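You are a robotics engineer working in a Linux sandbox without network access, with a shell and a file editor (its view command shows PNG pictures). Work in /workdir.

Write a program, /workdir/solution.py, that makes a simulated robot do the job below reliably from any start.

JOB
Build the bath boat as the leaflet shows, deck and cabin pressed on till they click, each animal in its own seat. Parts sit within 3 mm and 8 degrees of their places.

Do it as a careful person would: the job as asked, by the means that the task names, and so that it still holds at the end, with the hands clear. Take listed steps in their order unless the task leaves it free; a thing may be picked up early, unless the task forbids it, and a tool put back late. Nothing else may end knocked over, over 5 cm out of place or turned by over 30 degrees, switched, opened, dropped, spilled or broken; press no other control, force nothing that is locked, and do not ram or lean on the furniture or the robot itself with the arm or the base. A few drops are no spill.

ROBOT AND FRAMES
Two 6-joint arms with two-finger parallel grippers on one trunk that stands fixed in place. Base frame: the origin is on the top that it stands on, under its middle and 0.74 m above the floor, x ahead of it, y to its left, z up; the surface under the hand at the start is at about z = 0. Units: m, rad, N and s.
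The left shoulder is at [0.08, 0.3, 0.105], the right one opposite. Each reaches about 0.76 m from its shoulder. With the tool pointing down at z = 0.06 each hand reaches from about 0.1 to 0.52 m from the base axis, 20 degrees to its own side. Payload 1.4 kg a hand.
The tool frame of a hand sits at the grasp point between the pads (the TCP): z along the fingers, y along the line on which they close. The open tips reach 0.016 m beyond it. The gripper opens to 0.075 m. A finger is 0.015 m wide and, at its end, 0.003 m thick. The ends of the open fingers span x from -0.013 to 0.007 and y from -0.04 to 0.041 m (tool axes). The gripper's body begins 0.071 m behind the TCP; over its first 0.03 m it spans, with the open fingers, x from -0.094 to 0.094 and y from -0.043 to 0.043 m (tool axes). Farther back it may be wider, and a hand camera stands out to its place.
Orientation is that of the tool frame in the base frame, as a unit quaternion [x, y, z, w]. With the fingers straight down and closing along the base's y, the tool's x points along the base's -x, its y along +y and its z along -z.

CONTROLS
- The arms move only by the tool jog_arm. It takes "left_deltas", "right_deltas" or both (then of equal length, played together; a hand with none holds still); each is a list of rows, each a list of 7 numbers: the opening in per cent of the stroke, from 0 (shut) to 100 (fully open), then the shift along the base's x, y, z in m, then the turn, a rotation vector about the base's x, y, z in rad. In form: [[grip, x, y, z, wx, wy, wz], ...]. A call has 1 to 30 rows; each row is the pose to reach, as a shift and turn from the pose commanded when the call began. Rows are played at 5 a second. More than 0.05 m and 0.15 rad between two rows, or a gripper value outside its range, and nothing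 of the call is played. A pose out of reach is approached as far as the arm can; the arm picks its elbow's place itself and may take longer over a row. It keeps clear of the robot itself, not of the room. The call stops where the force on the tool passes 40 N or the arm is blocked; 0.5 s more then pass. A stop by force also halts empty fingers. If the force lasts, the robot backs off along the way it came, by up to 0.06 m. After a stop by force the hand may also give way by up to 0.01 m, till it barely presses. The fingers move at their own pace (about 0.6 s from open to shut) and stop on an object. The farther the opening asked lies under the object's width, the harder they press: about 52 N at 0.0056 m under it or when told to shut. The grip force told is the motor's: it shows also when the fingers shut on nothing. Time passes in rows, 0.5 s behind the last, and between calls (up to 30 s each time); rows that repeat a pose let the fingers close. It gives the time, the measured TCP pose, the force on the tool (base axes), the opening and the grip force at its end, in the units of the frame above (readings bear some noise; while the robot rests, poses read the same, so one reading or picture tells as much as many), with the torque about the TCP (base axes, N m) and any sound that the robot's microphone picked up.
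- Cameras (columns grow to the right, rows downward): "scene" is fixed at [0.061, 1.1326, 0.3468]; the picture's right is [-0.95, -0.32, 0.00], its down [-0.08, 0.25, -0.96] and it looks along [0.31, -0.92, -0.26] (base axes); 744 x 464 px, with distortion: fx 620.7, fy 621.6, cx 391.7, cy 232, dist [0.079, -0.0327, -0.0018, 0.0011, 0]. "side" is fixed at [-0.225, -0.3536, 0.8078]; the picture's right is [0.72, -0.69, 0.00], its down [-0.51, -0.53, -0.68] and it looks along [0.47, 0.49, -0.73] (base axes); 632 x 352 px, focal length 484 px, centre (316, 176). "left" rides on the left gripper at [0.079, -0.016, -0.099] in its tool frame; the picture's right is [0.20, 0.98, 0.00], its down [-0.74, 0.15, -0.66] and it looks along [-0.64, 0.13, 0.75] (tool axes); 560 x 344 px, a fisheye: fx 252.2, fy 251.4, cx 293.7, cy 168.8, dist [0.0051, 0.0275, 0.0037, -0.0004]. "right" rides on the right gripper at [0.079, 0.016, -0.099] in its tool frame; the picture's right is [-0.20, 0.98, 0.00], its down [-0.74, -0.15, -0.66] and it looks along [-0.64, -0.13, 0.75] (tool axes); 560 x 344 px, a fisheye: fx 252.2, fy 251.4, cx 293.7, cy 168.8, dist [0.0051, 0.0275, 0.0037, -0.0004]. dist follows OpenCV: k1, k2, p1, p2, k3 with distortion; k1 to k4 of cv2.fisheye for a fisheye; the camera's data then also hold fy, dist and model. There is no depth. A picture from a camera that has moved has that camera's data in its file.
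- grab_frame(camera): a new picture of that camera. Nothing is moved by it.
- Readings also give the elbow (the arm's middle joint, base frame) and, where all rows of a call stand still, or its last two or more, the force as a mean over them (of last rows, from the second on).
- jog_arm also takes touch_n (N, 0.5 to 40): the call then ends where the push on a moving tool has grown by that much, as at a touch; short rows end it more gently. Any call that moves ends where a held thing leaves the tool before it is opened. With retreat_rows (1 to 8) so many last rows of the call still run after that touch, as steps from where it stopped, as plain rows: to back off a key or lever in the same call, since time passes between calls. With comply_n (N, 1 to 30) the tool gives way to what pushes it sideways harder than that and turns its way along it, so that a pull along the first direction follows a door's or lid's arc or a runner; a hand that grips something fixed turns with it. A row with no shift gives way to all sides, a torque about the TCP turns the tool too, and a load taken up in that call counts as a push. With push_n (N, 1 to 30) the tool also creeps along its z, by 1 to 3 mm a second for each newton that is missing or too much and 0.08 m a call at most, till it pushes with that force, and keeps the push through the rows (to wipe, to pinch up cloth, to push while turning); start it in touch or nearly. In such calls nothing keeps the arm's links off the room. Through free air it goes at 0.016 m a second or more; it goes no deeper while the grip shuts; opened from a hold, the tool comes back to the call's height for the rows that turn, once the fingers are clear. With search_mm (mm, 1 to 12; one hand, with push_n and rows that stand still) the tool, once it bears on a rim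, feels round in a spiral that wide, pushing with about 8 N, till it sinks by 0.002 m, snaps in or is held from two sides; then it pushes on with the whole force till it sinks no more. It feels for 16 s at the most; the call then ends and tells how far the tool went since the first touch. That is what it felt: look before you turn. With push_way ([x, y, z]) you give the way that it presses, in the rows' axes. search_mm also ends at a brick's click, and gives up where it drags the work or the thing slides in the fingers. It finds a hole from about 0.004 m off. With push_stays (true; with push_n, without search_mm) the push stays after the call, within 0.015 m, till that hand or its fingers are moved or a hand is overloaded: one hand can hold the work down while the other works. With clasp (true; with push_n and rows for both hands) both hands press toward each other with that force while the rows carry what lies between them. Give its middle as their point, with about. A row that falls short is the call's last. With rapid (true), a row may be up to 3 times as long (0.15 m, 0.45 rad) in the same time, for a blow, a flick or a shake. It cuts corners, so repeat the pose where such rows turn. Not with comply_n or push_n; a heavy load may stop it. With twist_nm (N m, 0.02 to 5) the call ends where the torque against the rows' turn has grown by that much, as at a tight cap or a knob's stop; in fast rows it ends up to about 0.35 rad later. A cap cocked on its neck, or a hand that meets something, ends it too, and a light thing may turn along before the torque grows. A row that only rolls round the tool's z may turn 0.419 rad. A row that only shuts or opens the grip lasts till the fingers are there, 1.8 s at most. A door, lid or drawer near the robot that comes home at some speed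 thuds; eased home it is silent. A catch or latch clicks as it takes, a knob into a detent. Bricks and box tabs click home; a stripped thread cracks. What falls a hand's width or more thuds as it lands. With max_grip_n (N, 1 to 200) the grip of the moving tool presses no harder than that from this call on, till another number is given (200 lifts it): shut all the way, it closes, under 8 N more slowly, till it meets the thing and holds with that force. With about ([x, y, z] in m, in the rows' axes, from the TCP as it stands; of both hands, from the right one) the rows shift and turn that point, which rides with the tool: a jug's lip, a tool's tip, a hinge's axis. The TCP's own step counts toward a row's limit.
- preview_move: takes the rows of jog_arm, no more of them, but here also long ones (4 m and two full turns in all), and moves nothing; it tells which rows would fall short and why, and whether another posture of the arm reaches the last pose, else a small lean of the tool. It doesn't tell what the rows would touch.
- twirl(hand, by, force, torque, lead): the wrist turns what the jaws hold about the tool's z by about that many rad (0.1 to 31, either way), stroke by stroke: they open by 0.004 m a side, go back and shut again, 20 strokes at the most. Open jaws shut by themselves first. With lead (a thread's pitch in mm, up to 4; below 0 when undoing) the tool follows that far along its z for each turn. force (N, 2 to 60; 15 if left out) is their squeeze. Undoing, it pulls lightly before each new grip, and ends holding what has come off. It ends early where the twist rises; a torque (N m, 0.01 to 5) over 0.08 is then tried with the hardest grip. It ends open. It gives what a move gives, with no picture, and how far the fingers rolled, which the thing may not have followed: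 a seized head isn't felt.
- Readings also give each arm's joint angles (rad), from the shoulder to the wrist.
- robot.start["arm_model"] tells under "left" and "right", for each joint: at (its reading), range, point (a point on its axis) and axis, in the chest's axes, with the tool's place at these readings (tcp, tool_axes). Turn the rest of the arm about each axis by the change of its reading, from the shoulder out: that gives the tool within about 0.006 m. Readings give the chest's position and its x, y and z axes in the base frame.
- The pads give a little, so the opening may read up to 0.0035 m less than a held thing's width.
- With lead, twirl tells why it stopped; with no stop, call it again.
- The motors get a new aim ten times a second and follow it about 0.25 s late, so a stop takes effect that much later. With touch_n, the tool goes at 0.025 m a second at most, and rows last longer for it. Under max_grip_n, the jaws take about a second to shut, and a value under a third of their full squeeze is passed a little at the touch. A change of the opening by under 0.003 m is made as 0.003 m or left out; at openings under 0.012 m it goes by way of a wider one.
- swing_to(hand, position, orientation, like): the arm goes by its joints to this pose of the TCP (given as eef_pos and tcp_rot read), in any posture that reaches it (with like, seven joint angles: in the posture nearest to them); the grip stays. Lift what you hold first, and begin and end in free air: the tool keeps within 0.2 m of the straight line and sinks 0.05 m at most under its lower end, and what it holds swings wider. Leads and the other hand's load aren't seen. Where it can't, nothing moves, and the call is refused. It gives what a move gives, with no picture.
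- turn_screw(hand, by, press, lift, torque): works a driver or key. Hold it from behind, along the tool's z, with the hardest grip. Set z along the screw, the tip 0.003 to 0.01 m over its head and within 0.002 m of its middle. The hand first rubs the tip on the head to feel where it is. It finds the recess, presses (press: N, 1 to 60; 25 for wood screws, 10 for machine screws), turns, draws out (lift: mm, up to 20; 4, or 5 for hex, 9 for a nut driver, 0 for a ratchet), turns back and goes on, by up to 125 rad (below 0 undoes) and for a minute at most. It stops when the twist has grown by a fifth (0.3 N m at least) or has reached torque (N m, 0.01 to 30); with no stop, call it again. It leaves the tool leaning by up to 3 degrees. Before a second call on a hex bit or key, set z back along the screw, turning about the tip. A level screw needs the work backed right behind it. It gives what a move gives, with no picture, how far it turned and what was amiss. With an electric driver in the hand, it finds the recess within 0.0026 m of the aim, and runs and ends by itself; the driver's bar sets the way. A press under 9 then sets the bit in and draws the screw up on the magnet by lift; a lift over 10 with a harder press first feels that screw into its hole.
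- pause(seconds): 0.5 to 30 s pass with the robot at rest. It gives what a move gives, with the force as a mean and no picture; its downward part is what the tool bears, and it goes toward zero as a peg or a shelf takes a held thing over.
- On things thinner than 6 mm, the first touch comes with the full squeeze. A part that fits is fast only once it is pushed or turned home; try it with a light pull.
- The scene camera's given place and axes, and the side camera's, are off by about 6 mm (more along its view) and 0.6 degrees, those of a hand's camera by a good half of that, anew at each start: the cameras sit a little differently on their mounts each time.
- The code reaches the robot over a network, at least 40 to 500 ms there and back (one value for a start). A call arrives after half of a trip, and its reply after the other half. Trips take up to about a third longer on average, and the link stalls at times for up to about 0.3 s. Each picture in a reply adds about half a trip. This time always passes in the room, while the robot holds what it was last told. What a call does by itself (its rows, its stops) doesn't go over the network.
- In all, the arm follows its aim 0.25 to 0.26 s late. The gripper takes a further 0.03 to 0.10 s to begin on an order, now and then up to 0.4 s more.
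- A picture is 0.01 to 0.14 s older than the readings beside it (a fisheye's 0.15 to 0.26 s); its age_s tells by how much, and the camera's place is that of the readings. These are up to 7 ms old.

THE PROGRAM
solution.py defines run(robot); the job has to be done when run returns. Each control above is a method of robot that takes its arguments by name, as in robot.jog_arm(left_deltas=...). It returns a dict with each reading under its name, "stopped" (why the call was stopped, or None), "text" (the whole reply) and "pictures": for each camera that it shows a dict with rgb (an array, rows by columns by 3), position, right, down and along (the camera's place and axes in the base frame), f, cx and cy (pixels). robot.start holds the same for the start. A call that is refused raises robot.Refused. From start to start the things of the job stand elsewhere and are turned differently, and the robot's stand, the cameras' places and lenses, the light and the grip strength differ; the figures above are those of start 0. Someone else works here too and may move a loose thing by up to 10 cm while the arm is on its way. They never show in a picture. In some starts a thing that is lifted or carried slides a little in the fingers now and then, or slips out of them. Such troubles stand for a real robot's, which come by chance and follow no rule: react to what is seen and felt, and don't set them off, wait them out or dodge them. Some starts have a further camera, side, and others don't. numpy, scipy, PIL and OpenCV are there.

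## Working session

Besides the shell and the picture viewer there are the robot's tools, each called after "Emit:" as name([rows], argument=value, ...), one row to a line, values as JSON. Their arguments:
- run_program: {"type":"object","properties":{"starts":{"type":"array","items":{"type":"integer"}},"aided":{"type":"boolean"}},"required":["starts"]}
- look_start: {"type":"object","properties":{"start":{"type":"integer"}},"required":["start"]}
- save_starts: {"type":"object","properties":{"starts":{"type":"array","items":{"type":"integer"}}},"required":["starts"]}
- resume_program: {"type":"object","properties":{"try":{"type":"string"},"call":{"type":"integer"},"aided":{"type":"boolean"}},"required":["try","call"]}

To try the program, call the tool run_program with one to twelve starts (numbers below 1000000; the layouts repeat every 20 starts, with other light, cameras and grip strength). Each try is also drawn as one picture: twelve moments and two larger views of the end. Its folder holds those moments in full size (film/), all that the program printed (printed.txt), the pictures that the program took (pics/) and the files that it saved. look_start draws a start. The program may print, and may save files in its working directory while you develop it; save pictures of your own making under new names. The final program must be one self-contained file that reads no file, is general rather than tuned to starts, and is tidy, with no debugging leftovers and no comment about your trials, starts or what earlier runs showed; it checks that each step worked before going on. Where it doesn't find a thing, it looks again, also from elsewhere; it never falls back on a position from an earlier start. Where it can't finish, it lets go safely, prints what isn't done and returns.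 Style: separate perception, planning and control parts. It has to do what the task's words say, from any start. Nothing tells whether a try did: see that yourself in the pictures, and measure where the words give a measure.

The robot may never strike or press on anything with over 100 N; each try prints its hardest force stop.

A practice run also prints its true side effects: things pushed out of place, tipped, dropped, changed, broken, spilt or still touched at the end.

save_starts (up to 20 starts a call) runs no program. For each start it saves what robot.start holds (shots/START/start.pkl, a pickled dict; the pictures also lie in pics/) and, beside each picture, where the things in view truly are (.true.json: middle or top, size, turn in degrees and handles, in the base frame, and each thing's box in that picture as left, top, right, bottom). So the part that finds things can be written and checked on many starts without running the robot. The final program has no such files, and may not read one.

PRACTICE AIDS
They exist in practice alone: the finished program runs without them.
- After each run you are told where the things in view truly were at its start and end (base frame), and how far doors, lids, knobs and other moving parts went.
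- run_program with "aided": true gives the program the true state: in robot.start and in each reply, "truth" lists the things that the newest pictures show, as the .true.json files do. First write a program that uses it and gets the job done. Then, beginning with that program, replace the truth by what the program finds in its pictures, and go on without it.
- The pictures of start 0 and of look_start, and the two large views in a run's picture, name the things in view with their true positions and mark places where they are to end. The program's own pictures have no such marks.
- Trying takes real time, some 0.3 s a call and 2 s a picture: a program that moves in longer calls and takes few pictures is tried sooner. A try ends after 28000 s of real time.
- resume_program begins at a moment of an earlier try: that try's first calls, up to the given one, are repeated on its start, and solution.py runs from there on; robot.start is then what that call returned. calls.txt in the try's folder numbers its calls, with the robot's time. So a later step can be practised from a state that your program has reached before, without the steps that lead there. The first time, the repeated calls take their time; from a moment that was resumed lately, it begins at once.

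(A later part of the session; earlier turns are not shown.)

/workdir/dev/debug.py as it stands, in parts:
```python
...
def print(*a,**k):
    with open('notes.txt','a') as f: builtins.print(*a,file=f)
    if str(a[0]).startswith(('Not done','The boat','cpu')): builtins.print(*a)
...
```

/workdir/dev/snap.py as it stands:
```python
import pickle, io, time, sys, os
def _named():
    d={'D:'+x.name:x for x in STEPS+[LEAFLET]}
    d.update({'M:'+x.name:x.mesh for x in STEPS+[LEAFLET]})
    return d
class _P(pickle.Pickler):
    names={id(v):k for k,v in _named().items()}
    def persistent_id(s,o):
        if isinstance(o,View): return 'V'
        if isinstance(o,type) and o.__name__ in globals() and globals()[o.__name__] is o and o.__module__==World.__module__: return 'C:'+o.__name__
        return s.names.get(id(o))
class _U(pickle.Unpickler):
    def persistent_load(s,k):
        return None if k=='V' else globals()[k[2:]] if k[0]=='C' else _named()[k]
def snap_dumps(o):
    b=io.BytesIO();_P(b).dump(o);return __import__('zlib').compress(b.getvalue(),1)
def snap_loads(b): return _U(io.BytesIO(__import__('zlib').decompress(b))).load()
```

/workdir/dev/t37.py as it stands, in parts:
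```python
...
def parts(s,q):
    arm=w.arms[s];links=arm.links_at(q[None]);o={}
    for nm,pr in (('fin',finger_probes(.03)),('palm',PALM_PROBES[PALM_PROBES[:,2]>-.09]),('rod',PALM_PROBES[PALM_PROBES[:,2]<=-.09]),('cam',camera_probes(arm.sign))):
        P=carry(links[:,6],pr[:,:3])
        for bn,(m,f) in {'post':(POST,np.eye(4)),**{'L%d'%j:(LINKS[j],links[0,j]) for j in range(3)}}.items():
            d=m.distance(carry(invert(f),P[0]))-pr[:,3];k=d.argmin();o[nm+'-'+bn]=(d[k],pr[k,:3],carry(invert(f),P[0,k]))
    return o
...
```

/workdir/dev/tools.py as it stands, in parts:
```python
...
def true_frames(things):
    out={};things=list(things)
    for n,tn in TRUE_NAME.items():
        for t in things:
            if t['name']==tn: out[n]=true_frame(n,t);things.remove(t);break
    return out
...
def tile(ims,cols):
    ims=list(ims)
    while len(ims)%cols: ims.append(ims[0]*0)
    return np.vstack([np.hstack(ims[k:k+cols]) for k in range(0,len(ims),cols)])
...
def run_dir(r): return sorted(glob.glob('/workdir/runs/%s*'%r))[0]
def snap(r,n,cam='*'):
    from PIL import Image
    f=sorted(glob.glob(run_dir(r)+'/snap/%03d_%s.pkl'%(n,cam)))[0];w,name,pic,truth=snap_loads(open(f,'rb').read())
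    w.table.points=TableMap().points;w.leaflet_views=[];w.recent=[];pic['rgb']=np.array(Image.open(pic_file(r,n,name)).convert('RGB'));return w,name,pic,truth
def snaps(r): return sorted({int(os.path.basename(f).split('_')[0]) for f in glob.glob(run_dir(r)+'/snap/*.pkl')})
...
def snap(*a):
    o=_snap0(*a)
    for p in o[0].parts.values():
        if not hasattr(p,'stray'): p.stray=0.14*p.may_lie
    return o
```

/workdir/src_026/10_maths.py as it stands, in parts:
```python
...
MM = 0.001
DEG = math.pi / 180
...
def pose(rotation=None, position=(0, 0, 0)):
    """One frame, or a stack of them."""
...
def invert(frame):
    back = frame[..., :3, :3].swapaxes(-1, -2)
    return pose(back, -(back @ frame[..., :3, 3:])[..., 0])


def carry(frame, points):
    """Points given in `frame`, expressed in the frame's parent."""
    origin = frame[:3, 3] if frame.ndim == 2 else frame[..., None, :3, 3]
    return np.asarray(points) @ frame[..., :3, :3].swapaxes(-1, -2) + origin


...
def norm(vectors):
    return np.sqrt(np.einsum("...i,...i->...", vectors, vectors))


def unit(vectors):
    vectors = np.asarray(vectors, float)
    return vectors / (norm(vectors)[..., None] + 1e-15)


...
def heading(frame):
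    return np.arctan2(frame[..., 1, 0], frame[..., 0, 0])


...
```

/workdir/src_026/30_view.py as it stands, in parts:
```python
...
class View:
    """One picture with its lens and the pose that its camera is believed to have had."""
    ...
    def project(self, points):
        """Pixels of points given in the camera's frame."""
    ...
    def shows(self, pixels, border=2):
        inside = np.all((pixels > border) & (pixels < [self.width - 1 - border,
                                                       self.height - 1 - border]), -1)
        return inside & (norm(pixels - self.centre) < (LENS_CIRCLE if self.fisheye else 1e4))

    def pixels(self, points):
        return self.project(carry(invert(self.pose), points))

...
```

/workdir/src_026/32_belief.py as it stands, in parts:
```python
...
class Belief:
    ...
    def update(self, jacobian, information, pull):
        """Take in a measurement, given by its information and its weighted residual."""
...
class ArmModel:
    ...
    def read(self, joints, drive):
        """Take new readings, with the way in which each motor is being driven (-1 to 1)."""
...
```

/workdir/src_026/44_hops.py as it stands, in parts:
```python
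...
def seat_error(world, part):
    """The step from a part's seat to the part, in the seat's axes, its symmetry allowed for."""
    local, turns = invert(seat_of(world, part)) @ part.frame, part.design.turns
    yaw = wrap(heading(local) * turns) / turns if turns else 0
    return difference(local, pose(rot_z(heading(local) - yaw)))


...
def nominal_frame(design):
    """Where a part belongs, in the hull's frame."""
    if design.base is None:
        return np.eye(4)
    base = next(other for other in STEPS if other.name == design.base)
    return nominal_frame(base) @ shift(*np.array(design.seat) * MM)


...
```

View /workdir/runs/027_start154/film.png

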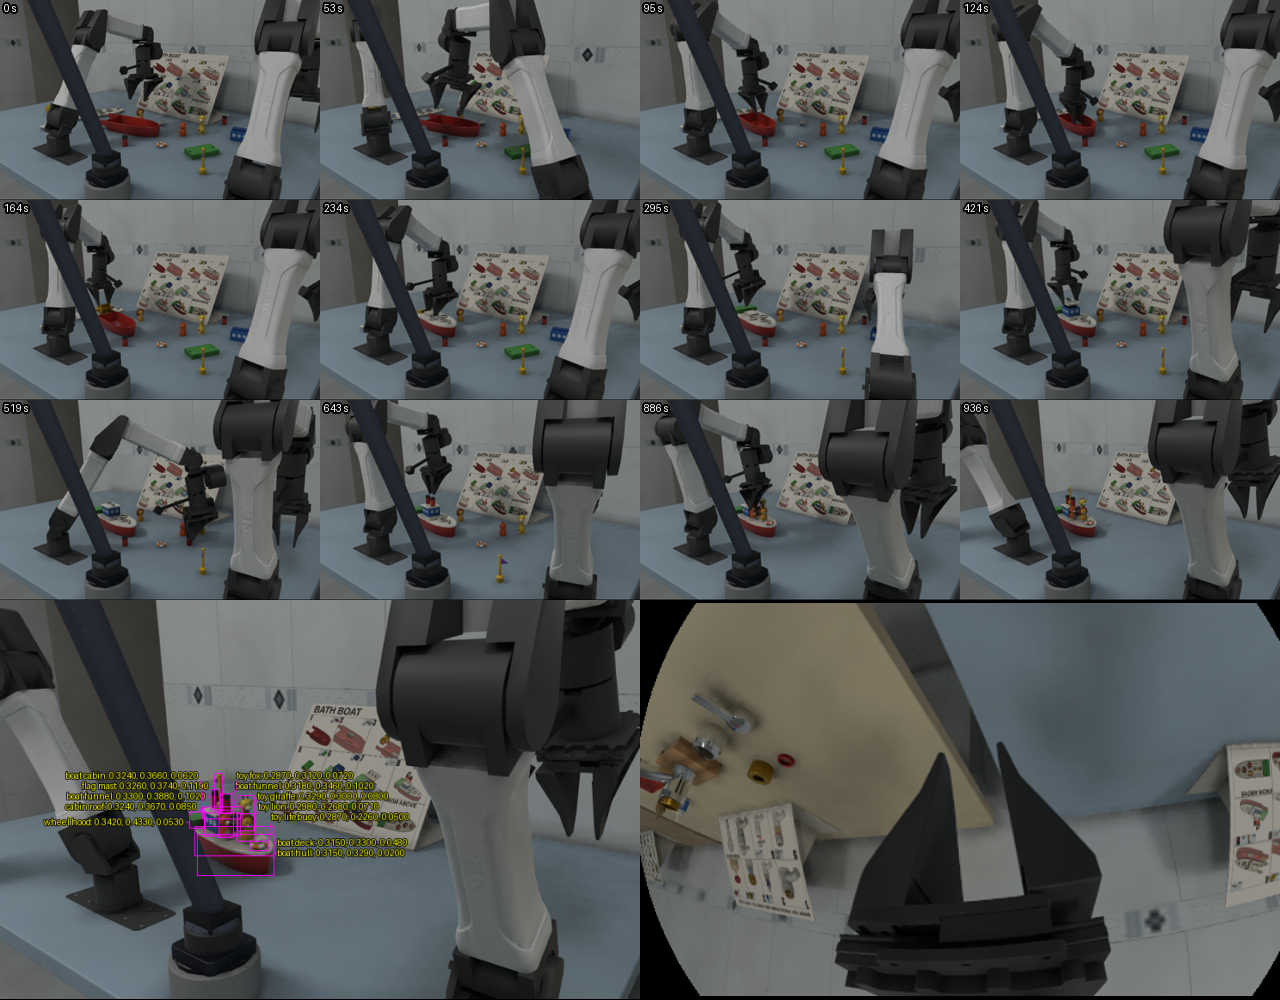

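```bash
cd /workdir/dev; cat load.py; sed -n 60,100p tools.py; ls ../runs/027_start154/pics | head -5; ls ../runs/027_start154/snap | head -5; cat ../src/30_view.py
```

```text
import os
os.environ.setdefault('OPENBLAS_NUM_THREADS','1')
import pickle,json,glob,time,sys
def _load(*files):
    for f in files: exec(compile(open(f if f[0]=='/' else '/workdir/'+f).read(),f,'exec'),globals())
_load(*sorted(glob.glob('/workdir/src/*.py')))
np.set_printoptions(precision=4,suppress=True,linewidth=170)
_load('dev/tools.py','dev/snap.py')
    f=sorted(glob.glob(run_dir(r)+'/snap/%03d_%s.pkl'%(n,cam)))[0];w,name,pic,truth=snap_loads(open(f,'rb').read())
    w.table.points=TableMap().points;w.leaflet_views=[];w.recent=[];pic['rgb']=np.array(Image.open(pic_file(r,n,name)).convert('RGB'));return w,name,pic,truth
def snaps(r): return sorted({int(os.path.basename(f).split('_')[0]) for f in glob.glob(run_dir(r)+'/snap/*.pkl')})
def crop_at(im,uv,size):
    x,y=np.clip((np.array(uv)-size/2).astype(int),0,[im.shape[1]-size,im.shape[0]-size]);return im[y:y+size,x:x+size].copy()
def pic_file(r,n,name):
    if n==0: return run_dir(r)+'/pics/000_%s.png'%name
    fs=sorted(glob.glob(run_dir(r)+'/pics/*.png'),key=lambda f:int(os.path.basename(f).split('_')[0]))
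    ns=[k for k in snaps(r) if k];return fs[len(fs)-len(ns)+ns.index(n)]
def note(*a): print('   ',*a,flush=True)
def gap_list(w,arm,q,room=None,n=4):
    room=room or Room.as_it_is(w,arm);names={id(t.mesh):t.name for t in w.things};out=[]
    links=arm.links_at(q[None]);hand=carry(links[:,6],room.hand[:,:3]);sets={'hand':(hand,room.hand[:,3])}
    for j,pr in LINK_PROBES.items(): sets['L%d'%j]=(carry(links[:,j],pr[:,:3]),pr[:,3])
    for sn,(pts,rad) in sets.items():
        for mesh,frame,margin in room.bodies: out.append((gaps_to(mesh,frame,pts,rad,0.08)[0],sn,names.get(id(mesh),'robot'),margin))
        out.append((np.min(w.before_wall(pts)-rad),sn,'wall',0.02))
    front=room.hand[:,2]>-0.13
    for j in range(4): out.append((gaps_to(LINKS[j],links[:,j],hand[:,front],room.hand[front,3],.08)[0],'hand','self%d'%j,0))
    out.sort(key=lambda o:guarded(o[0],o[3]));return ', '.join('%.0f %s-%s'%(o[0]*1000,*o[1:3]) for o in out[:n])
_snap0=snap
def snap(*a):
    o=_snap0(*a)
    for p in o[0].parts.values():
        if not hasattr(p,'stray'): p.stray=0.14*p.may_lie
    return o
000_left.json
000_left.png
000_right.json
000_right.png
000_scene.json
000_left.pkl
000_right.pkl
000_scene.pkl
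000_side.pkl
002_left.pkl
# ======================================================================================
# Perception: pictures, colours and edges
# ======================================================================================


def colour_features(colour):
    """Two chromaticities and the log brightness of colours given relative to the table's."""
    total = colour.sum(-1) + 0.06
    return np.stack([(colour[..., 0] - colour[..., 1]) / total,
                     (colour[..., 2] - colour[..., 1]) / total, np.log(total / 3)], -1)


def colour_misfit(features, paint):
    """Squared Mahalanobis distance of colour features from a paint."""
    gap = features - PAINT_MEAN[paint]
    return np.einsum("...i,...ij,...j->...", gap, PAINT_SHARPNESS[paint], gap)


def paint_gains(features):
    """For each paint, how much a colour speaks for it (up to 1) or for something else (to -1)."""
    f = features.reshape(-1, 3).T.astype(np.float32)
    terms = np.r_[(f[:, None] * f).reshape(9, -1), f, np.ones_like(f[:1])]
    towards = np.einsum("pij,pj->pi", PAINT_SHARPNESS, PAINT_MEAN)
    factors = np.c_[PAINT_SHARPNESS.reshape(-1, 9), -2 * towards, np.sum(towards * PAINT_MEAN, 1)]
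    tail = 1 / (1 + factors.astype(np.float32) @ terms / 5)
    height = np.sqrt(np.linalg.det(PAINT_SHARPNESS))[:, None].astype(np.float32)
    density = height * np.square(np.square(tail))
    other = density[TABLE] + ANY_COLOUR
    gains = (density - other) / (density + other)
    gains[TABLE] = (density[TABLE] - ANY_COLOUR) / other
    return gains.reshape(-1, *features.shape[:-1])


class View:
    """One picture with its lens and the pose that its camera is believed to have had."""

    def __init__(self, picture):
        self.rgb = np.asarray(picture["rgb"], np.float32)
        self.height, self.width = self.rgb.shape[:2]
        self.fisheye = picture.get("model") == "fisheye"
        self.focal = np.array([picture["f"], picture.get("fy", picture["f"])], float)
        self.centre = np.array([picture["cx"], picture["cy"]], float)
        self.bend = np.array(picture.get("dist", np.zeros(5)), float)
        axes = np.array([picture["right"], picture["down"], picture["along"]], float).T
        self.pose = pose(Rotation.from_matrix(axes).as_matrix(), picture["position"])
        self.colour = self.rgb / 128

    def _gains(self):
        features = colour_features(cv2.GaussianBlur(self.colour, (3, 3), 0.6))
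        gains = paint_gains(features)
        detail = np.abs(features - cv2.GaussianBlur(features, (0, 0), 3)) @ np.float32([3, 3, 1]) > 0.17
        busy = cv2.GaussianBlur(detail.astype(np.float32), (0, 0), 8)
        gains[PRINT] = np.minimum(np.clip(12 * busy - 1, -1, 1), -gains[TABLE])
        gains[MIRROR] = np.clip(-0.1 - features[..., 2], -0.2, 0.3)
        gains[STEEL] = np.maximum(gains[STEEL], gains[TINGED] - 0.3)
        return gains

    def gains(self, paints, pixels):
        return self._gains[paints, pixels[..., 1], pixels[..., 0]]

    def project(self, points):
        """Pixels of points given in the camera's frame."""
        k = self.bend
        if self.fisheye:
            off_axis = norm(points[..., :2]) + 1e-12
            angle = np.arctan2(off_axis, points[..., 2])
            a2 = angle * angle
            scale = angle * (1 + a2 * (k[0] + a2 * (k[1] + a2 * (k[2] + a2 * k[3])))) / off_axis
            return points[..., :2] * scale[..., None] * self.focal + self.centre
        depth = np.maximum(points[..., 2], 0.8 * norm(points[..., :2]) + 1e-9)
        x, y = points[..., 0] / depth, points[..., 1] / depth
        r2 = x * x + y * y
        scale = 1 + r2 * (k[0] + r2 * (k[1] + r2 * k[4]))
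        flat = np.stack([x * scale + 2 * k[2] * x * y + k[3] * (r2 + 2 * x * x),
                         y * scale + 2 * k[3] * x * y + k[2] * (r2 + 2 * y * y)], -1)
        return flat * self.focal + self.centre

    def rays(self, pixels):
        """Unit rays through pixels, in the camera's frame."""
        flat = (np.asarray(pixels, float) - self.centre) / self.focal
        for _ in range(6):
            if self.fisheye:
                angle = norm(flat)[..., None]
                rays = np.concatenate([flat * np.sinc(angle / np.pi), np.cos(angle)], -1)
            else:
                rays = unit(np.concatenate([flat, np.ones_like(flat[..., :1])], -1))
            flat = flat + 0.85 * (pixels - self.project(rays)) / self.focal
        return rays

    def shows(self, pixels, border=2):
        inside = np.all((pixels > border) & (pixels < [self.width - 1 - border,
                                                       self.height - 1 - border]), -1)
        return inside & (norm(pixels - self.centre) < (LENS_CIRCLE if self.fisheye else 1e4))

    def pixels(self, points):
        return self.project(carry(invert(self.pose), points))

    def sample(self, pixels, image=None):
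        image = self.colour if image is None else image
        grid = pixels.reshape(-1, pixels.shape[-2], 2).astype(np.float32)
        values = cv2.remap(image, grid, None, cv2.INTER_LINEAR, borderMode=cv2.BORDER_REPLICATE)
        return values.reshape(pixels.shape[:-1] + image.shape[2:])


def cast_scene(bodies, eye, rays):
    """Distance, paint and index of the first of the (mesh, pose) bodies along each ray."""
    depth, paint = np.full(len(rays), np.inf), np.full(len(rays), TABLE)
    owner = np.full(len(rays), -1)
    for index, (mesh, frame) in enumerate(bodies):
        far, met = mesh.cast((eye - frame[:3, 3]) @ frame[:3, :3], rays @ frame[:3, :3])
        nearer = far < depth
        depth[nearer], paint[nearer], owner[nearer] = far[nearer], met[nearer], index
    return depth, paint, owner


class Edges:
    """The edges that one body should show in a view, and the likely matches of each."""

    def __init__(self, view, bodies, index, reach, most=500):
        mesh, frame = bodies[index]
        self.view = view
        in_camera = invert(view.pose) @ frame
        chosen = mesh.outline_samples(invert(in_camera)[:3, 3])
        points = carry(in_camera, mesh.edge_points[chosen])
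        pixels = view.project(points)
        along = view.project(points + mesh.edge_ways[chosen] @ in_camera[:3, :3].T) - pixels
        keep = np.flatnonzero(view.shows(pixels, 4) & (norm(along) > 0.3))
        thinning = max(len(keep) / most, 1)
        keep = keep[np.arange(0, len(keep) - 0.5, thinning).astype(int)]
        chosen, points, pixels, along = chosen[keep], points[keep], pixels[keep], along[keep]
        across = unit(along) @ [[0, 1], [-1, 0]]
        keep, paints = self._visible(bodies, index, points, pixels, across)
        self.chosen, self.pixels, self.across = chosen[keep], pixels[keep], across[keep]
        self.points, self.paints = mesh.edge_points[self.chosen], paints[keep]
        self.weights = np.minimum(norm(along[keep]) * thinning, 6) / 4
        self._match(reach)

    def _visible(self, bodies, index, points, pixels, across):
        beside = pixels[:, None] + across[:, None] * np.array([-0.7, 0.7, -2.5, 2.5])[:, None]
        rays = self.view.rays(beside.reshape(-1, 2)) @ self.view.pose[:3, :3].T
        depth, paint, owner = (a.reshape(-1, 4)
                               for a in cast_scene(bodies, self.view.pose[:3, 3], rays))
        distance = norm(points)[:, None]
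        behind, slack = depth - distance, 0.012 * distance + 0.5 * MM
        own = (owner == index) & (np.abs(behind) < 3 * slack)
        covered = (behind < -slack) & ((owner != index) | (behind < -3 * slack))
        flush = (paint[:, 0] == paint[:, 1]) & np.all(behind[:, :2] < -0.3 * slack, 1)
        keep = own[:, :2].any(1) & ~covered[:, :2].any(1) & ~flush
        keep &= ~np.any(covered[:, 2:] & (owner[:, 2:] != index), 1)
        return keep, paint[:, :2]

    def _match(self, reach):
        """Up to three candidate offsets across each edge, with their plausibility."""
        count = len(self.points)
        self.offsets, self.scores = np.zeros((count, 3)), np.zeros((count, 3))
        if count == 0:
            return
        steps = np.arange(-2 * math.ceil(reach) - 4, 2 * math.ceil(reach) + 5) / 2
        along = self.across @ [[0, 1], [-1, 0]]
        line = self.pixels[:, None] + self.across[:, None] * steps[:, None]
        profile = sum(self.view.sample(line + along[:, None] * k) for k in (-1.2, 0, 1.2)) / 3
        slope = norm(ndimage.correlate1d(profile, [-0.25, -0.5, -0.5, 0, 0.5, 0.5, 0.25], 1))
        below, peak, above = slope[:, 3:-5], slope[:, 4:-4], slope[:, 5:-3]
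        row, at = np.nonzero((peak > below) & (peak >= above) & (peak > 0.025))
        below, peak, above = below[row, at], peak[row, at], above[row, at]
        offset = steps[at + 4] + 0.25 * (above - below) / (2 * peak - below - above)
        seen = colour_features(np.stack([profile[row, at], profile[row, at + 8]], 1))
        paints = self.paints[row]
        likeness = 1 / (1 + colour_misfit(seen, paints) / 60)
        likeness = np.where(paints == TABLE, np.maximum(likeness, 0.5), likeness).prod(1)
        expected = (PAINT_MEAN[paints[:, 1]] - PAINT_MEAN[paints[:, 0]]) * [1, 1, 0.1]
        change = (seen[:, 1] - seen[:, 0]) * [1, 1, 0.1]
        agreement = np.sum(change * expected, 1) / (np.sum(expected ** 2, 1) + 1e-9)
        agreement = np.where(paints[:, 0] == paints[:, 1], 0.6, np.clip(1.6 * agreement, 0, 1))
        agreement = np.where(np.any(paints == MIRROR, 1), 0.7, agreement)
        score, offsets = np.zeros((2, count, len(steps)))
        score[row, at] = agreement ** 2 * likeness * peak ** 2 / (peak ** 2 + 0.08 ** 2)
        offsets[row, at] = offset
        best = np.argsort(-score * np.exp(-0.5 * (np.roll(steps, -4) / reach) ** 2), 1)[:, :3]
        self.offsets = np.take_along_axis(offsets, best, 1)
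        self.scores = np.take_along_axis(score, best, 1)

    def pull(self, in_camera, spread):
        """Residuals (px), their weights, and their gradients by each point in the camera."""
        points = carry(in_camera, self.points)
        probes = self.view.project(points[:, None] + np.r_[np.zeros((1, 3)), np.eye(3) * 1e-6])
        moved = np.sum((probes - self.pixels[:, None]) * self.across[:, None], 2)
        gaps = self.offsets - moved[:, :1]
        belief = self.scores * np.exp(-0.5 * (gaps / spread) ** 2)
        total = belief.sum(1)
        residuals = np.sum(belief * gaps, 1) / (total + 1e-12)
        weights = self.weights * total / (total + 0.08) * np.sqrt(self.scores.max(1))
        return residuals, weights, (moved[:, 1:] - moved[:, :1]) * 1e6, points

    def support(self, in_camera):
        """The share of the expected edges that the picture bears out."""
        return self.pull(in_camera, 0.8)[1].sum() / (self.weights.sum() + 1e-9)
```

```bash
cd /workdir/dev; cat > t80.py <<'EOF'
from load import *
from PIL import Image
runs={}
for d in sorted(glob.glob('/workdir/runs/02[3-7]_start*')): runs[int(d.split('start')[1])%20]=os.path.basename(d)
print(sorted(runs))
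u,v=np.meshgrid(np.linspace(205,-205,620),np.linspace(0.52,0.0,240))
P=np.stack([-96.5+v*152.5,u,v*265],-1)*MM
ims=[]
for L,r in sorted(runs.items()):
    ns=snaps(r);w,_,_,_=snap(r,ns[-1]);F=w.leaflet.frame;pts=carry(F,P.reshape(-1,3)).reshape(P.shape)
    best=None
    for f in sorted(glob.glob(run_dir(r)+'/pics/*.json')):
        if 'true' in f: continue
        j=json.load(open(f))
        if 'position' not in j: continue
        j['rgb']=np.zeros((344,560,3)) if j.get('model')=='fisheye' else None
        if j['rgb'] is None: continue
        V=View(j);c=carry(invert(V.pose),pts[::20,::20].reshape(-1,3));px=V.project(c)
        ok=V.shows(px)&(c[:,2]>0)&~((px[:,1]>170)&(abs(px[:,0]-280)<170))
        s=(ok/norm(c)*np.abs(unit(pts[::20,::20].reshape(-1,3)-V.pose[:3,3])@(F[:3,:3]@[.866,0,-.5]))).sum()
        if best is None or s>best[0]: best=s,f,j
    s,f,j=best;j['rgb']=np.array(Image.open(f[:-5]+'.png').convert('RGB'));V=View(j)
    im=cv2.remap(j['rgb'],V.pixels(pts.reshape(-1,3)).reshape(240,620,2).astype(np.float32),None,cv2.INTER_CUBIC)
    im=np.clip(im*(230/np.percentile(im,90)),0,255).astype(np.uint8)[:,:,::-1].copy()
    cv2.putText(im,str(L),(4,20),0,.7,(0,0,255),2);ims.append(im)
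os.makedirs('v',exist_ok=True);cv2.imwrite('v/a.png',tile(ims,3))
EOF
python3 t80.py
```

```text
[0, 1, 2, 3, 4, 5, 6, 7, 8, 9, 10, 11, 12, 13, 14, 15, 16, 17, 18, 19]
```

View /workdir/dev/v/a.png

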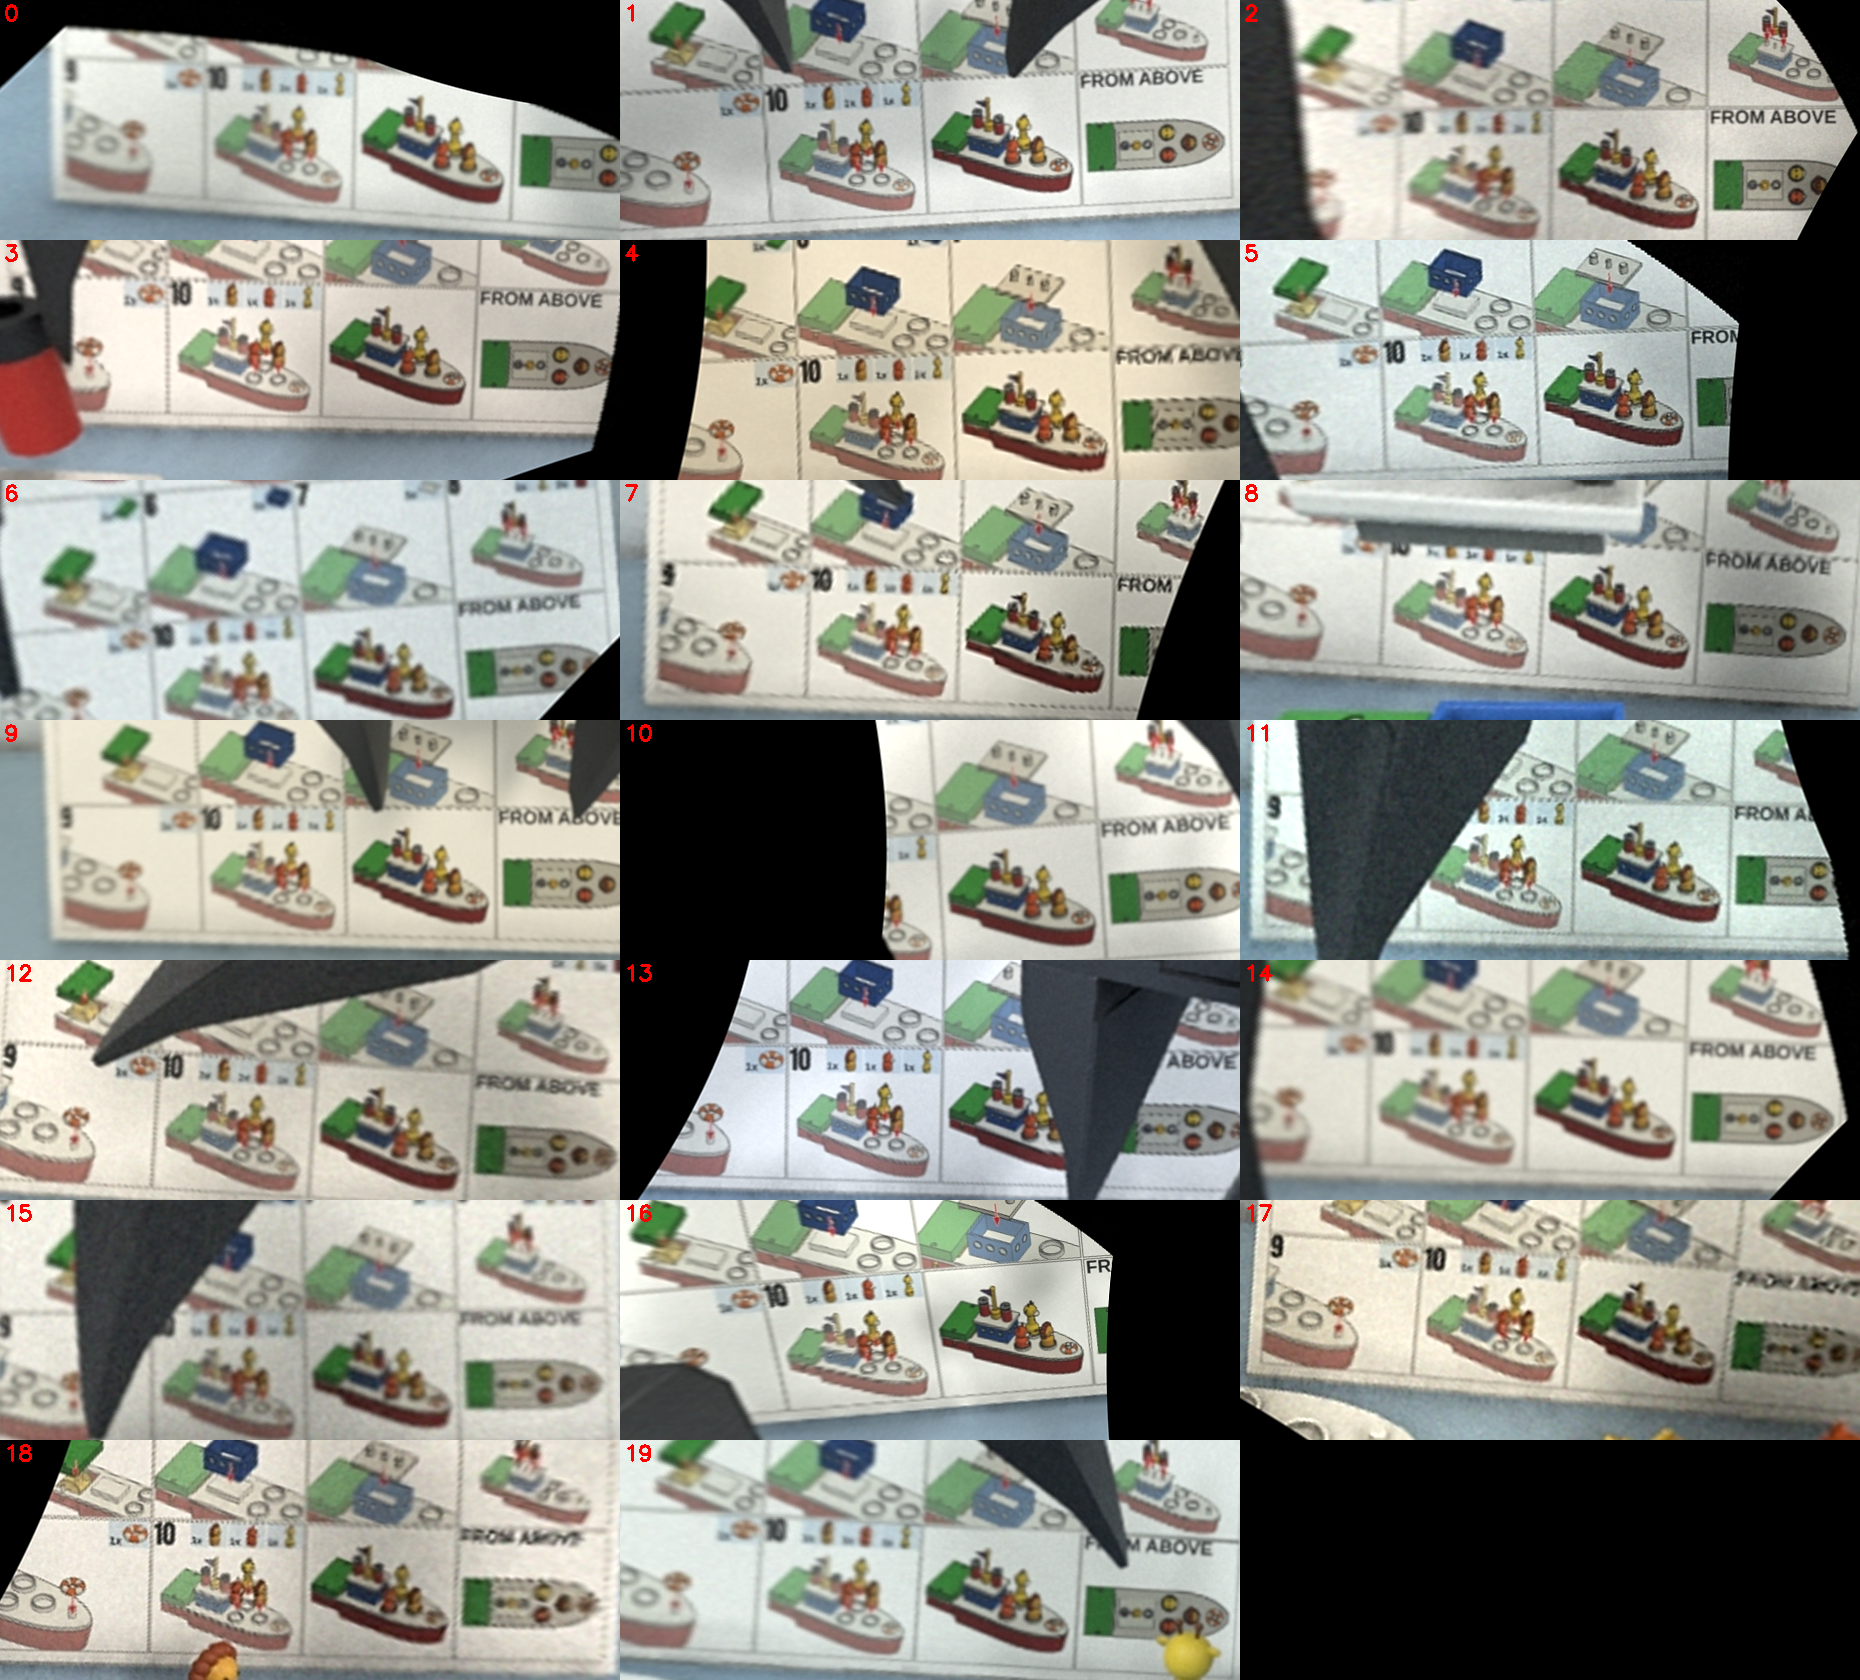

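```bash
cd /workdir/runs; for r in 027_start146 027_start152 026_start143; do echo == $r; awk '/^== giraffe/{p=1} /^== fox/{p=0} p' $r/notes.txt | grep -v overrun | grep -v "    #" | cut -c1-170 | head -48; done; cat ../dev/rel.py
```

```text
== 027_start146
== 027_start152
== 026_start143
# rel.py RUN PART a b : true and believed pose of a part against its seat
from load import *
r,name=sys.argv[1:3];a,b=map(int,sys.argv[3:5])
for n in snaps(r):
    if a<=n<=b:
        w,cam,pic,truth=snap(r,n);p=w.parts[name];T=true_frames(truth or [])
        if 'hull' not in T or name not in T: print(n,'-');continue
        h=T['hull'];e=invert(h@nominal_frame(p.design))@T[name];tu=p.design.turns or 1
        print(n,cam[0],'true [%.1f %.1f %.1f | %.0f]'%(*(e[:3,3]/MM),wrap(heading(e)*tu)/tu/DEG),'believed before',show6(seat_error(w,p)),'hull',(h[:3,3]/MM).round(),round(heading(h)/DEG),'held'*p.held)
```

```bash
cd /workdir/runs; for r in 027_start146 027_start152; do echo == $r; awk '/== giraffe/{p=1} /== fox/{p=0} p' $r/notes.txt | grep -v overrun | sed 's/fits:.*gir\([0-9]\).*/gir\1/; s/fits:.*//' | cut -c1-130 | head -60; done
```

```text
== 027_start146
    == giraffe giraffe r w24 tilt10 r0.27 c3.4 via(0.25,-0.22)
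    #405 r t769 1.1s gir5
    #407 r t773 0.5s gir5
    pick error [0.9 0.5 73.1 | 0.3 0.4 0.1]
    #409 r t778 1.4s gir5
    pick error [0.5 0.8 0.5 | 0.0 0.1 0.1]
    width 0.0223 0.023600000000000003
    #412 r t782 0.2s gir5
    in hand [0.4 0.0 0.1 | -0.1 -0.1 -0.0]
    #415 r t791 0.2s gir5
    put [1.7 -0.7 0.8 | 0.1 -0.4 0.3] 4.25
    #422 r t803 0.3s gir5
    == giraffe giraffe l w24 tilt30 r0.56 c1.1
    #427 l t816 0.2s gir5
    #429 l t819 0.1s gir5
    pick error [0.1 3.3 66.1 | 0.9 0.3 0.1]
    #431 l t824 0.4s gir4
    pick error [2.5 0.8 2.5 | 0.1 0.1 0.2]
    #434 l t831 0.1s gir4
    pick error [1.3 0.3 1.6 | 0.2 0.2 0.0]
    width 0.0224 0.023600000000000003
    #437 l t835 0.1s gir3
    in hand [0.1 -0.2 -2.1 | 0.2 0.3 -3.2]
    #441 l t851 0.6s gir4
    #443 l t854 0.4s gir4
    #445 l t858 0.4s gir3
    hover [0.3 -1.4 3.2 | -0.2 -0.2 0.4] [0.3 0.2 0.2 | 0.4 0.6 1.5]
    #447 l t862 0.4s gir3
    hover [1.3 -1.5 3.6 | -0.4 -0.1 0.5] [0.3 0.2 0.2 | 0.4 0.6 1.5]
    #449 l t866 0.4s gir3
    hover [0.2 -1.8 4.4 | -0.0 -0.2 0.6] [0.3 0.2 0.2 | 0.4 0.6 1.5]
    shift giraffe 6.3 0.41 0.43 [-2.4 -0.1 0.2 | -0.0 0.5 5.7]
    #451 l t870 0.4s gir4
    hover [1.2 1.5 1.3 | 0.2 -0.2 -0.2] [0.3 0.2 0.2 | 0.4 0.6 1.4]
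    #454 l t875 0.4s gir3
    enter [-0.2 -0.9 -5.1 | -0.5 0.1 -0.1] 1.78
    home [-0.8 -1.8 0.4 | -0.6 0.3 -0.0] 6.2 
    #459 l t882 0.6s gir4
    seated True [-1.4 -1.6 0.7 | -0.6 0.8 5.5]
    #462 l t888 0.3s gir4
    seated True [-0.3 -0.9 0.9 | 0.0 0.1 5.0]
    #464 l t890 0.4s gir4
    seated True [0.3 0.3 1.2 | 1.0 -0.6 8.2]
    #466 l t894 0.4s gir4
    seated True [-1.0 -0.6 0.8 | 0.3 -0.1 7.6]
At the giraffe: the giraffe doesn't sit right.
    mishap 
    == giraffe giraffe l w24 tilt10 r0.26 c1.9
    #471 l t901 0.4s gir4
    #473 l t905 0.4s gir4
    pick error [0.4 0.6 33.4 | 0.5 0.0 0.0]
    #475 l t908 0.4s gir4
    pick error [1.3 1.8 0.7 | 0.5 0.2 0.0]
    width 0.021 0.024100000000000003
    shift giraffe 67.3 0.23 0.45 [-0.9 1.2 -5.9 | 1.2 -1.5 8.9]
    #478 l t912 0.4s gir4
    in hand [-3.1 -2.9 6.6 | 1.5 -0.3 -8.4]
    #480 l t914 0.4s gir4
    #482 l t917 0.4s gir4
    shift giraffe 16.7 0.41 0.42 [-2.6 -0.1 0.5 | -0.0 2.0 -0.1]
== 027_start152
    == giraffe giraffe l w24 tilt20 r0.28 c2.6
    #470 l t922 0.2s gir5
    #472 l t926 0.2s gir5
    pick error [1.3 1.9 31.7 | 0.4 0.5 0.6]
    #474 l t930 0.5s gir5
    pick error [1.0 0.5 0.6 | 0.1 0.2 0.1]
    width 0.0216 0.024100000000000003
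    shift giraffe 7.3 0.49 0.49 [-0.0 2.0 1.0 | -0.6 0.6 0.8]
    #477 l t933 0.2s gir4
    in hand [0.3 0.4 -1.5 | -0.6 -0.2 -1.1]
    #480 l t942 0.7s gir5
    #482 l t946 0.7s gir4
    #484 l t950 0.3s gir4
    hover [-0.2 -1.4 0.2 | -0.3 0.2 0.0] [0.2 0.3 0.3 | 0.3 0.3 1.0]
    #486 l t954 0.4s gir4
    hover [-1.3 1.4 5.1 | 0.1 0.3 -0.1] [0.2 0.3 0.3 | 0.3 0.3 1.0]
    shift giraffe 3.3 0.48 0.48 [-0.2 1.4 0.4 | 2.1 0.4 0.2]
    #488 l t958 0.4s gir4
    hover [-0.2 -1.8 1.4 | -0.3 0.1 -0.0] [0.2 0.3 0.3 | 0.3 0.3 1.0]
    #490 l t962 0.4s gir4
    hover [-0.7 -0.6 2.3 | -0.3 0.1 0.1] [0.2 0.3 0.3 | 0.3 0.2 0.9]
    #493 l t968 0.3s gir4
    enter [-0.7 -0.0 -5.5 | -0.1 0.0 0.0] 2.23
    home [-0.2 0.4 1.2 | 0.4 0.1 0.1] 3.09 
    #498 l t974 0.5s gir4
    seated True [-0.7 0.1 0.8 | -0.1 -0.2 2.5]
    #501 l t980 0.4s gir4
    seated True [-0.5 0.5 0.4 | -0.3 -0.5 16.7]
    #503 l t985 0.4s gir4
    seated True [-1.2 0.2 -0.1 | -0.1 -0.4 19.9]
    #505 l t990 0.3s gir5
    seated True [-1.1 0.2 0.2 | -2.0 -0.8 23.1]
At the giraffe: the giraffe doesn't sit right.
    mishap 
    == giraffe giraffe l w24 tilt18 r0.42 c2.2
    #510 l t997 0.3s gir4
    #512 l t1000 0.3s gir4
    pick error [1.4 2.3 32.1 | 0.6 0.1 0.2]
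    #514 l t1004 1.3s gir4
    pick error [1.5 0.3 3.1 | 0.1 0.7 0.1]
    #516 l t1010 0.3s gir5
    pick error [1.0 1.3 0.1 | 0.1 0.2 0.0]
    width 0.0208 0.024100000000000003
    #519 l t1013 0.4s gir5
    in hand [-1.8 1.9 -0.4 | 0.2 -0.9 8.2]
    #521 l t1015 0.3s gir4
    #523 l t1018 0.4s gir5
    #525 l t1022 0.4s gir4
    hover [-1.5 -0.1 2.8 | -0.3 0.2 -0.0] [0.3 0.2 0.3 | 0.2 0.3 0.6]
    #527 l t1026 0.3s gir4
    hover [0.5 -1.5 1.9 | -0.2 -0.0 -0.0] [0.3 0.2 0.3 | 0.2 0.3 0.6]
    #529 l t1030 0.3s gir4
    hover [0.4 -0.4 2.8 | -0.1 -0.0 0.2] [0.3 0.2 0.3 | 0.2 0.3 0.6]
    #532 l t1036 0.4s gir4
    enter [-0.4 0.3 -3.2 | 0.0 0.0 0.1] 1.55
    home [-0.7 0.6 0.6 | 0.4 0.1 0.1] 2.7 
    #537 l t1042 0.5s gir4
    seated True [-0.7 0.1 0.1 | -0.3 0.0 -0.9]
    #540 l t1048 0.2s gir4
    seated True [0.0 -0.1 0.1 | -0.4 -0.2 -2.2]
```

```bash
cd /workdir/dev; cat > t81.py <<'EOF'
from load import *
rows=[]
for d in sorted(sum((glob.glob('/workdir/runs/%s_start*'%b) for b in sys.argv[1:]),[])):
    r=os.path.basename(d)
    if 'built' not in open(d+'/printed.txt').read(): print(r,'not built');continue
    ns=snaps(r);T={}
    for n in ns[-4:]:
        w,cam,pic,truth=snap(r,n);T.update(true_frames(truth or []))
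    out=[]
    for name in ('mast','lion','giraffe','fox'):
        if name not in T or 'hull' not in T: out.append('-');continue
        p=w.parts[name];e=invert(T['hull']@nominal_frame(p.design))@T[name];b=seat_error(w,p)[5]/DEG
        rows.append((name,heading(e)/DEG,b));out.append('%s %5.1f/%5.1f (%.1f)'%(name[:3],heading(e)/DEG,b,norm(e[:2,3])/MM))
    print(r,' | '.join(out))
for name in ('mast','lion','giraffe','fox'):
    a=np.array([r[1:] for r in rows if r[0]==name]);print(name,'true mean %.1f sd %.1f max %.1f; believed-true mean %.1f sd %.1f'%(a[:,0].mean(),a[:,0].std(),abs(a[:,0]).max(),(a[:,1]-a[:,0]).mean(),(a[:,1]-a[:,0]).std()))
EOF
python3 t81.py 023 024 026 027
```

```text
023_start66 mas   0.0/  0.1 (0.6) | lio  -3.0/ -3.2 (1.5) | gir   1.0/  0.7 (1.4) | fox   0.0/ -0.6 (1.8)
023_start67 mas   0.0/  0.1 (0.8) | lio  -2.0/ -0.9 (1.6) | gir  -1.0/ -0.2 (1.1) | fox  -1.0/  1.2 (1.9)
023_start72 mas  -4.0/ -3.9 (0.4) | lio   1.0/  0.5 (1.3) | gir   2.0/  1.2 (1.1) | fox  -0.0/ -0.9 (1.8)
023_start73 mas   0.0/  0.5 (0.7) | lio  -2.0/ -2.2 (1.5) | gir  -1.0/ -1.6 (1.5) | fox  -1.0/ -0.9 (1.4)
023_start74 not built
023_start75 mas   1.0/  0.7 (1.0) | lio   0.0/  0.5 (2.9) | gir   0.0/  1.6 (1.4) | fox   1.0/ -0.5 (2.4)
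023_start76 mas   0.0/  0.2 (0.6) | lio   1.0/  1.4 (1.5) | gir   0.0/  0.9 (1.0) | fox  -3.0/ -3.4 (1.9)
023_start97 not built
024_start100 not built
024_start104 mas   1.0/  1.6 (0.3) | lio   1.0/  0.5 (2.1) | gir   1.0/ -0.1 (2.1) | fox  -3.0/ -5.4 (2.2)
024_start108 mas   0.0/  0.2 (0.9) | lio   0.0/  0.2 (2.1) | gir   0.0/  0.5 (1.9) | fox  -1.0/ -2.0 (2.1)
024_start109 not built
024_start114 mas   1.0/  0.9 (0.4) | lio  -0.0/  0.2 (1.4) | gir  -1.0/  0.1 (0.6) | fox  -1.0/  2.3 (1.1)
024_start117 not built
024_start118 mas   0.0/ -0.6 (0.7) | lio   0.0/  0.1 (1.3) | gir  -2.0/ -1.9 (0.8) | fox   0.0/ -0.2 (1.2)
024_start119 mas   1.0/  0.7 (0.3) | lio   2.0/  0.2 (2.3) | gir   3.0/  1.7 (2.1) | fox   1.0/  1.3 (2.1)
026_start130 mas  -1.0/ -1.1 (1.3) | lio  -1.0/ -0.6 (1.5) | gir   1.0/  2.2 (1.0) | fox   0.0/ -1.8 (2.4)
026_start131 mas   0.0/ -0.3 (0.7) | lio   1.0/  0.6 (2.2) | gir   2.0/  1.6 (1.4) | fox   2.0/  0.6 (0.9)
026_start137 mas  -1.0/  0.5 (0.4) | lio   0.0/ -0.7 (2.1) | gir  -2.0/  0.1 (1.8) | fox  -1.0/ -1.1 (2.5)
026_start140 mas   1.0/  2.2 (0.7) | lio  -1.0/ -1.5 (2.1) | gir   1.0/  2.6 (0.7) | fox  -0.0/  0.3 (1.5)
026_start141 mas   1.0/  1.2 (0.8) | lio  -0.0/  0.9 (1.7) | gir  -0.0/  1.1 (1.1) | fox  -2.0/ -3.6 (2.4)
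026_start142 mas   2.0/  1.5 (0.6) | lio   1.0/  0.8 (1.8) | gir   2.0/  1.7 (2.4) | fox  -1.0/ -3.6 (1.1)
026_start143 mas   1.0/ -1.8 (1.0) | lio   0.0/  0.2 (1.7) | gir   0.0/ -0.2 (2.0) | fox   0.0/ -0.7 (2.1)
026_start145 mas  -0.0/ -0.9 (0.7) | lio  -1.0/ -1.0 (0.7) | gir  -1.0/ -1.2 (0.5) | fox  -0.0/  0.4 (1.1)
027_start146 mas   0.0/ -0.5 (0.0) | lio   1.0/  0.6 (1.0) | gir   1.0/ -1.8 (1.8) | fox  -2.0/ -2.4 (2.1)
027_start147 mas   1.0/  0.4 (0.8) | lio   0.0/  0.1 (2.4) | gir   0.0/ -1.3 (2.3) | fox  -1.0/  0.1 (2.4)
027_start149 mas  -3.0/ -1.7 (0.9) | lio   0.0/  0.8 (1.1) | gir   0.0/  0.3 (1.2) | fox  -2.0/ -1.8 (2.1)
027_start152 mas  -3.0/ -2.9 (0.9) | lio   1.0/ -0.0 (2.2) | gir  -1.0/ -0.3 (1.1) | fox  -0.0/ -0.5 (2.0)
027_start153 mas   0.0/  0.8 (1.3) | lio  -1.0/ -1.5 (1.4) | gir   1.0/ -0.7 (1.6) | fox  -4.0/ -3.9 (1.2)
027_start154 mas  -0.0/ -0.3 (1.1) | lio  -0.0/  0.2 (1.9) | gir  -2.0/  1.0 (0.8) | fox  -1.0/  0.8 (2.7)
027_start155 mas   0.0/  0.6 (1.4) | lio  -1.0/ -0.6 (1.5) | gir   1.0/  2.1 (1.1) | fox  -1.0/ -2.0 (0.7)
027_start156 mas   0.0/  0.3 (0.1) | lio  -1.0/ -0.2 (1.9) | gir  -1.0/ -0.5 (1.5) | fox  -3.0/ -2.6 (1.8)
mast true mean -0.1 sd 1.3 max 4.0; believed-true mean 0.0 sd 0.8
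lion true mean -0.1 sd 1.1 max 3.0; believed-true mean -0.0 sd 0.6
giraffe true mean 0.1 sd 1.3 max 3.0; believed-true mean 0.2 sd 1.2
fox true mean -0.9 sd 1.3 max 4.0; believed-true mean -0.3 sd 1.3
```

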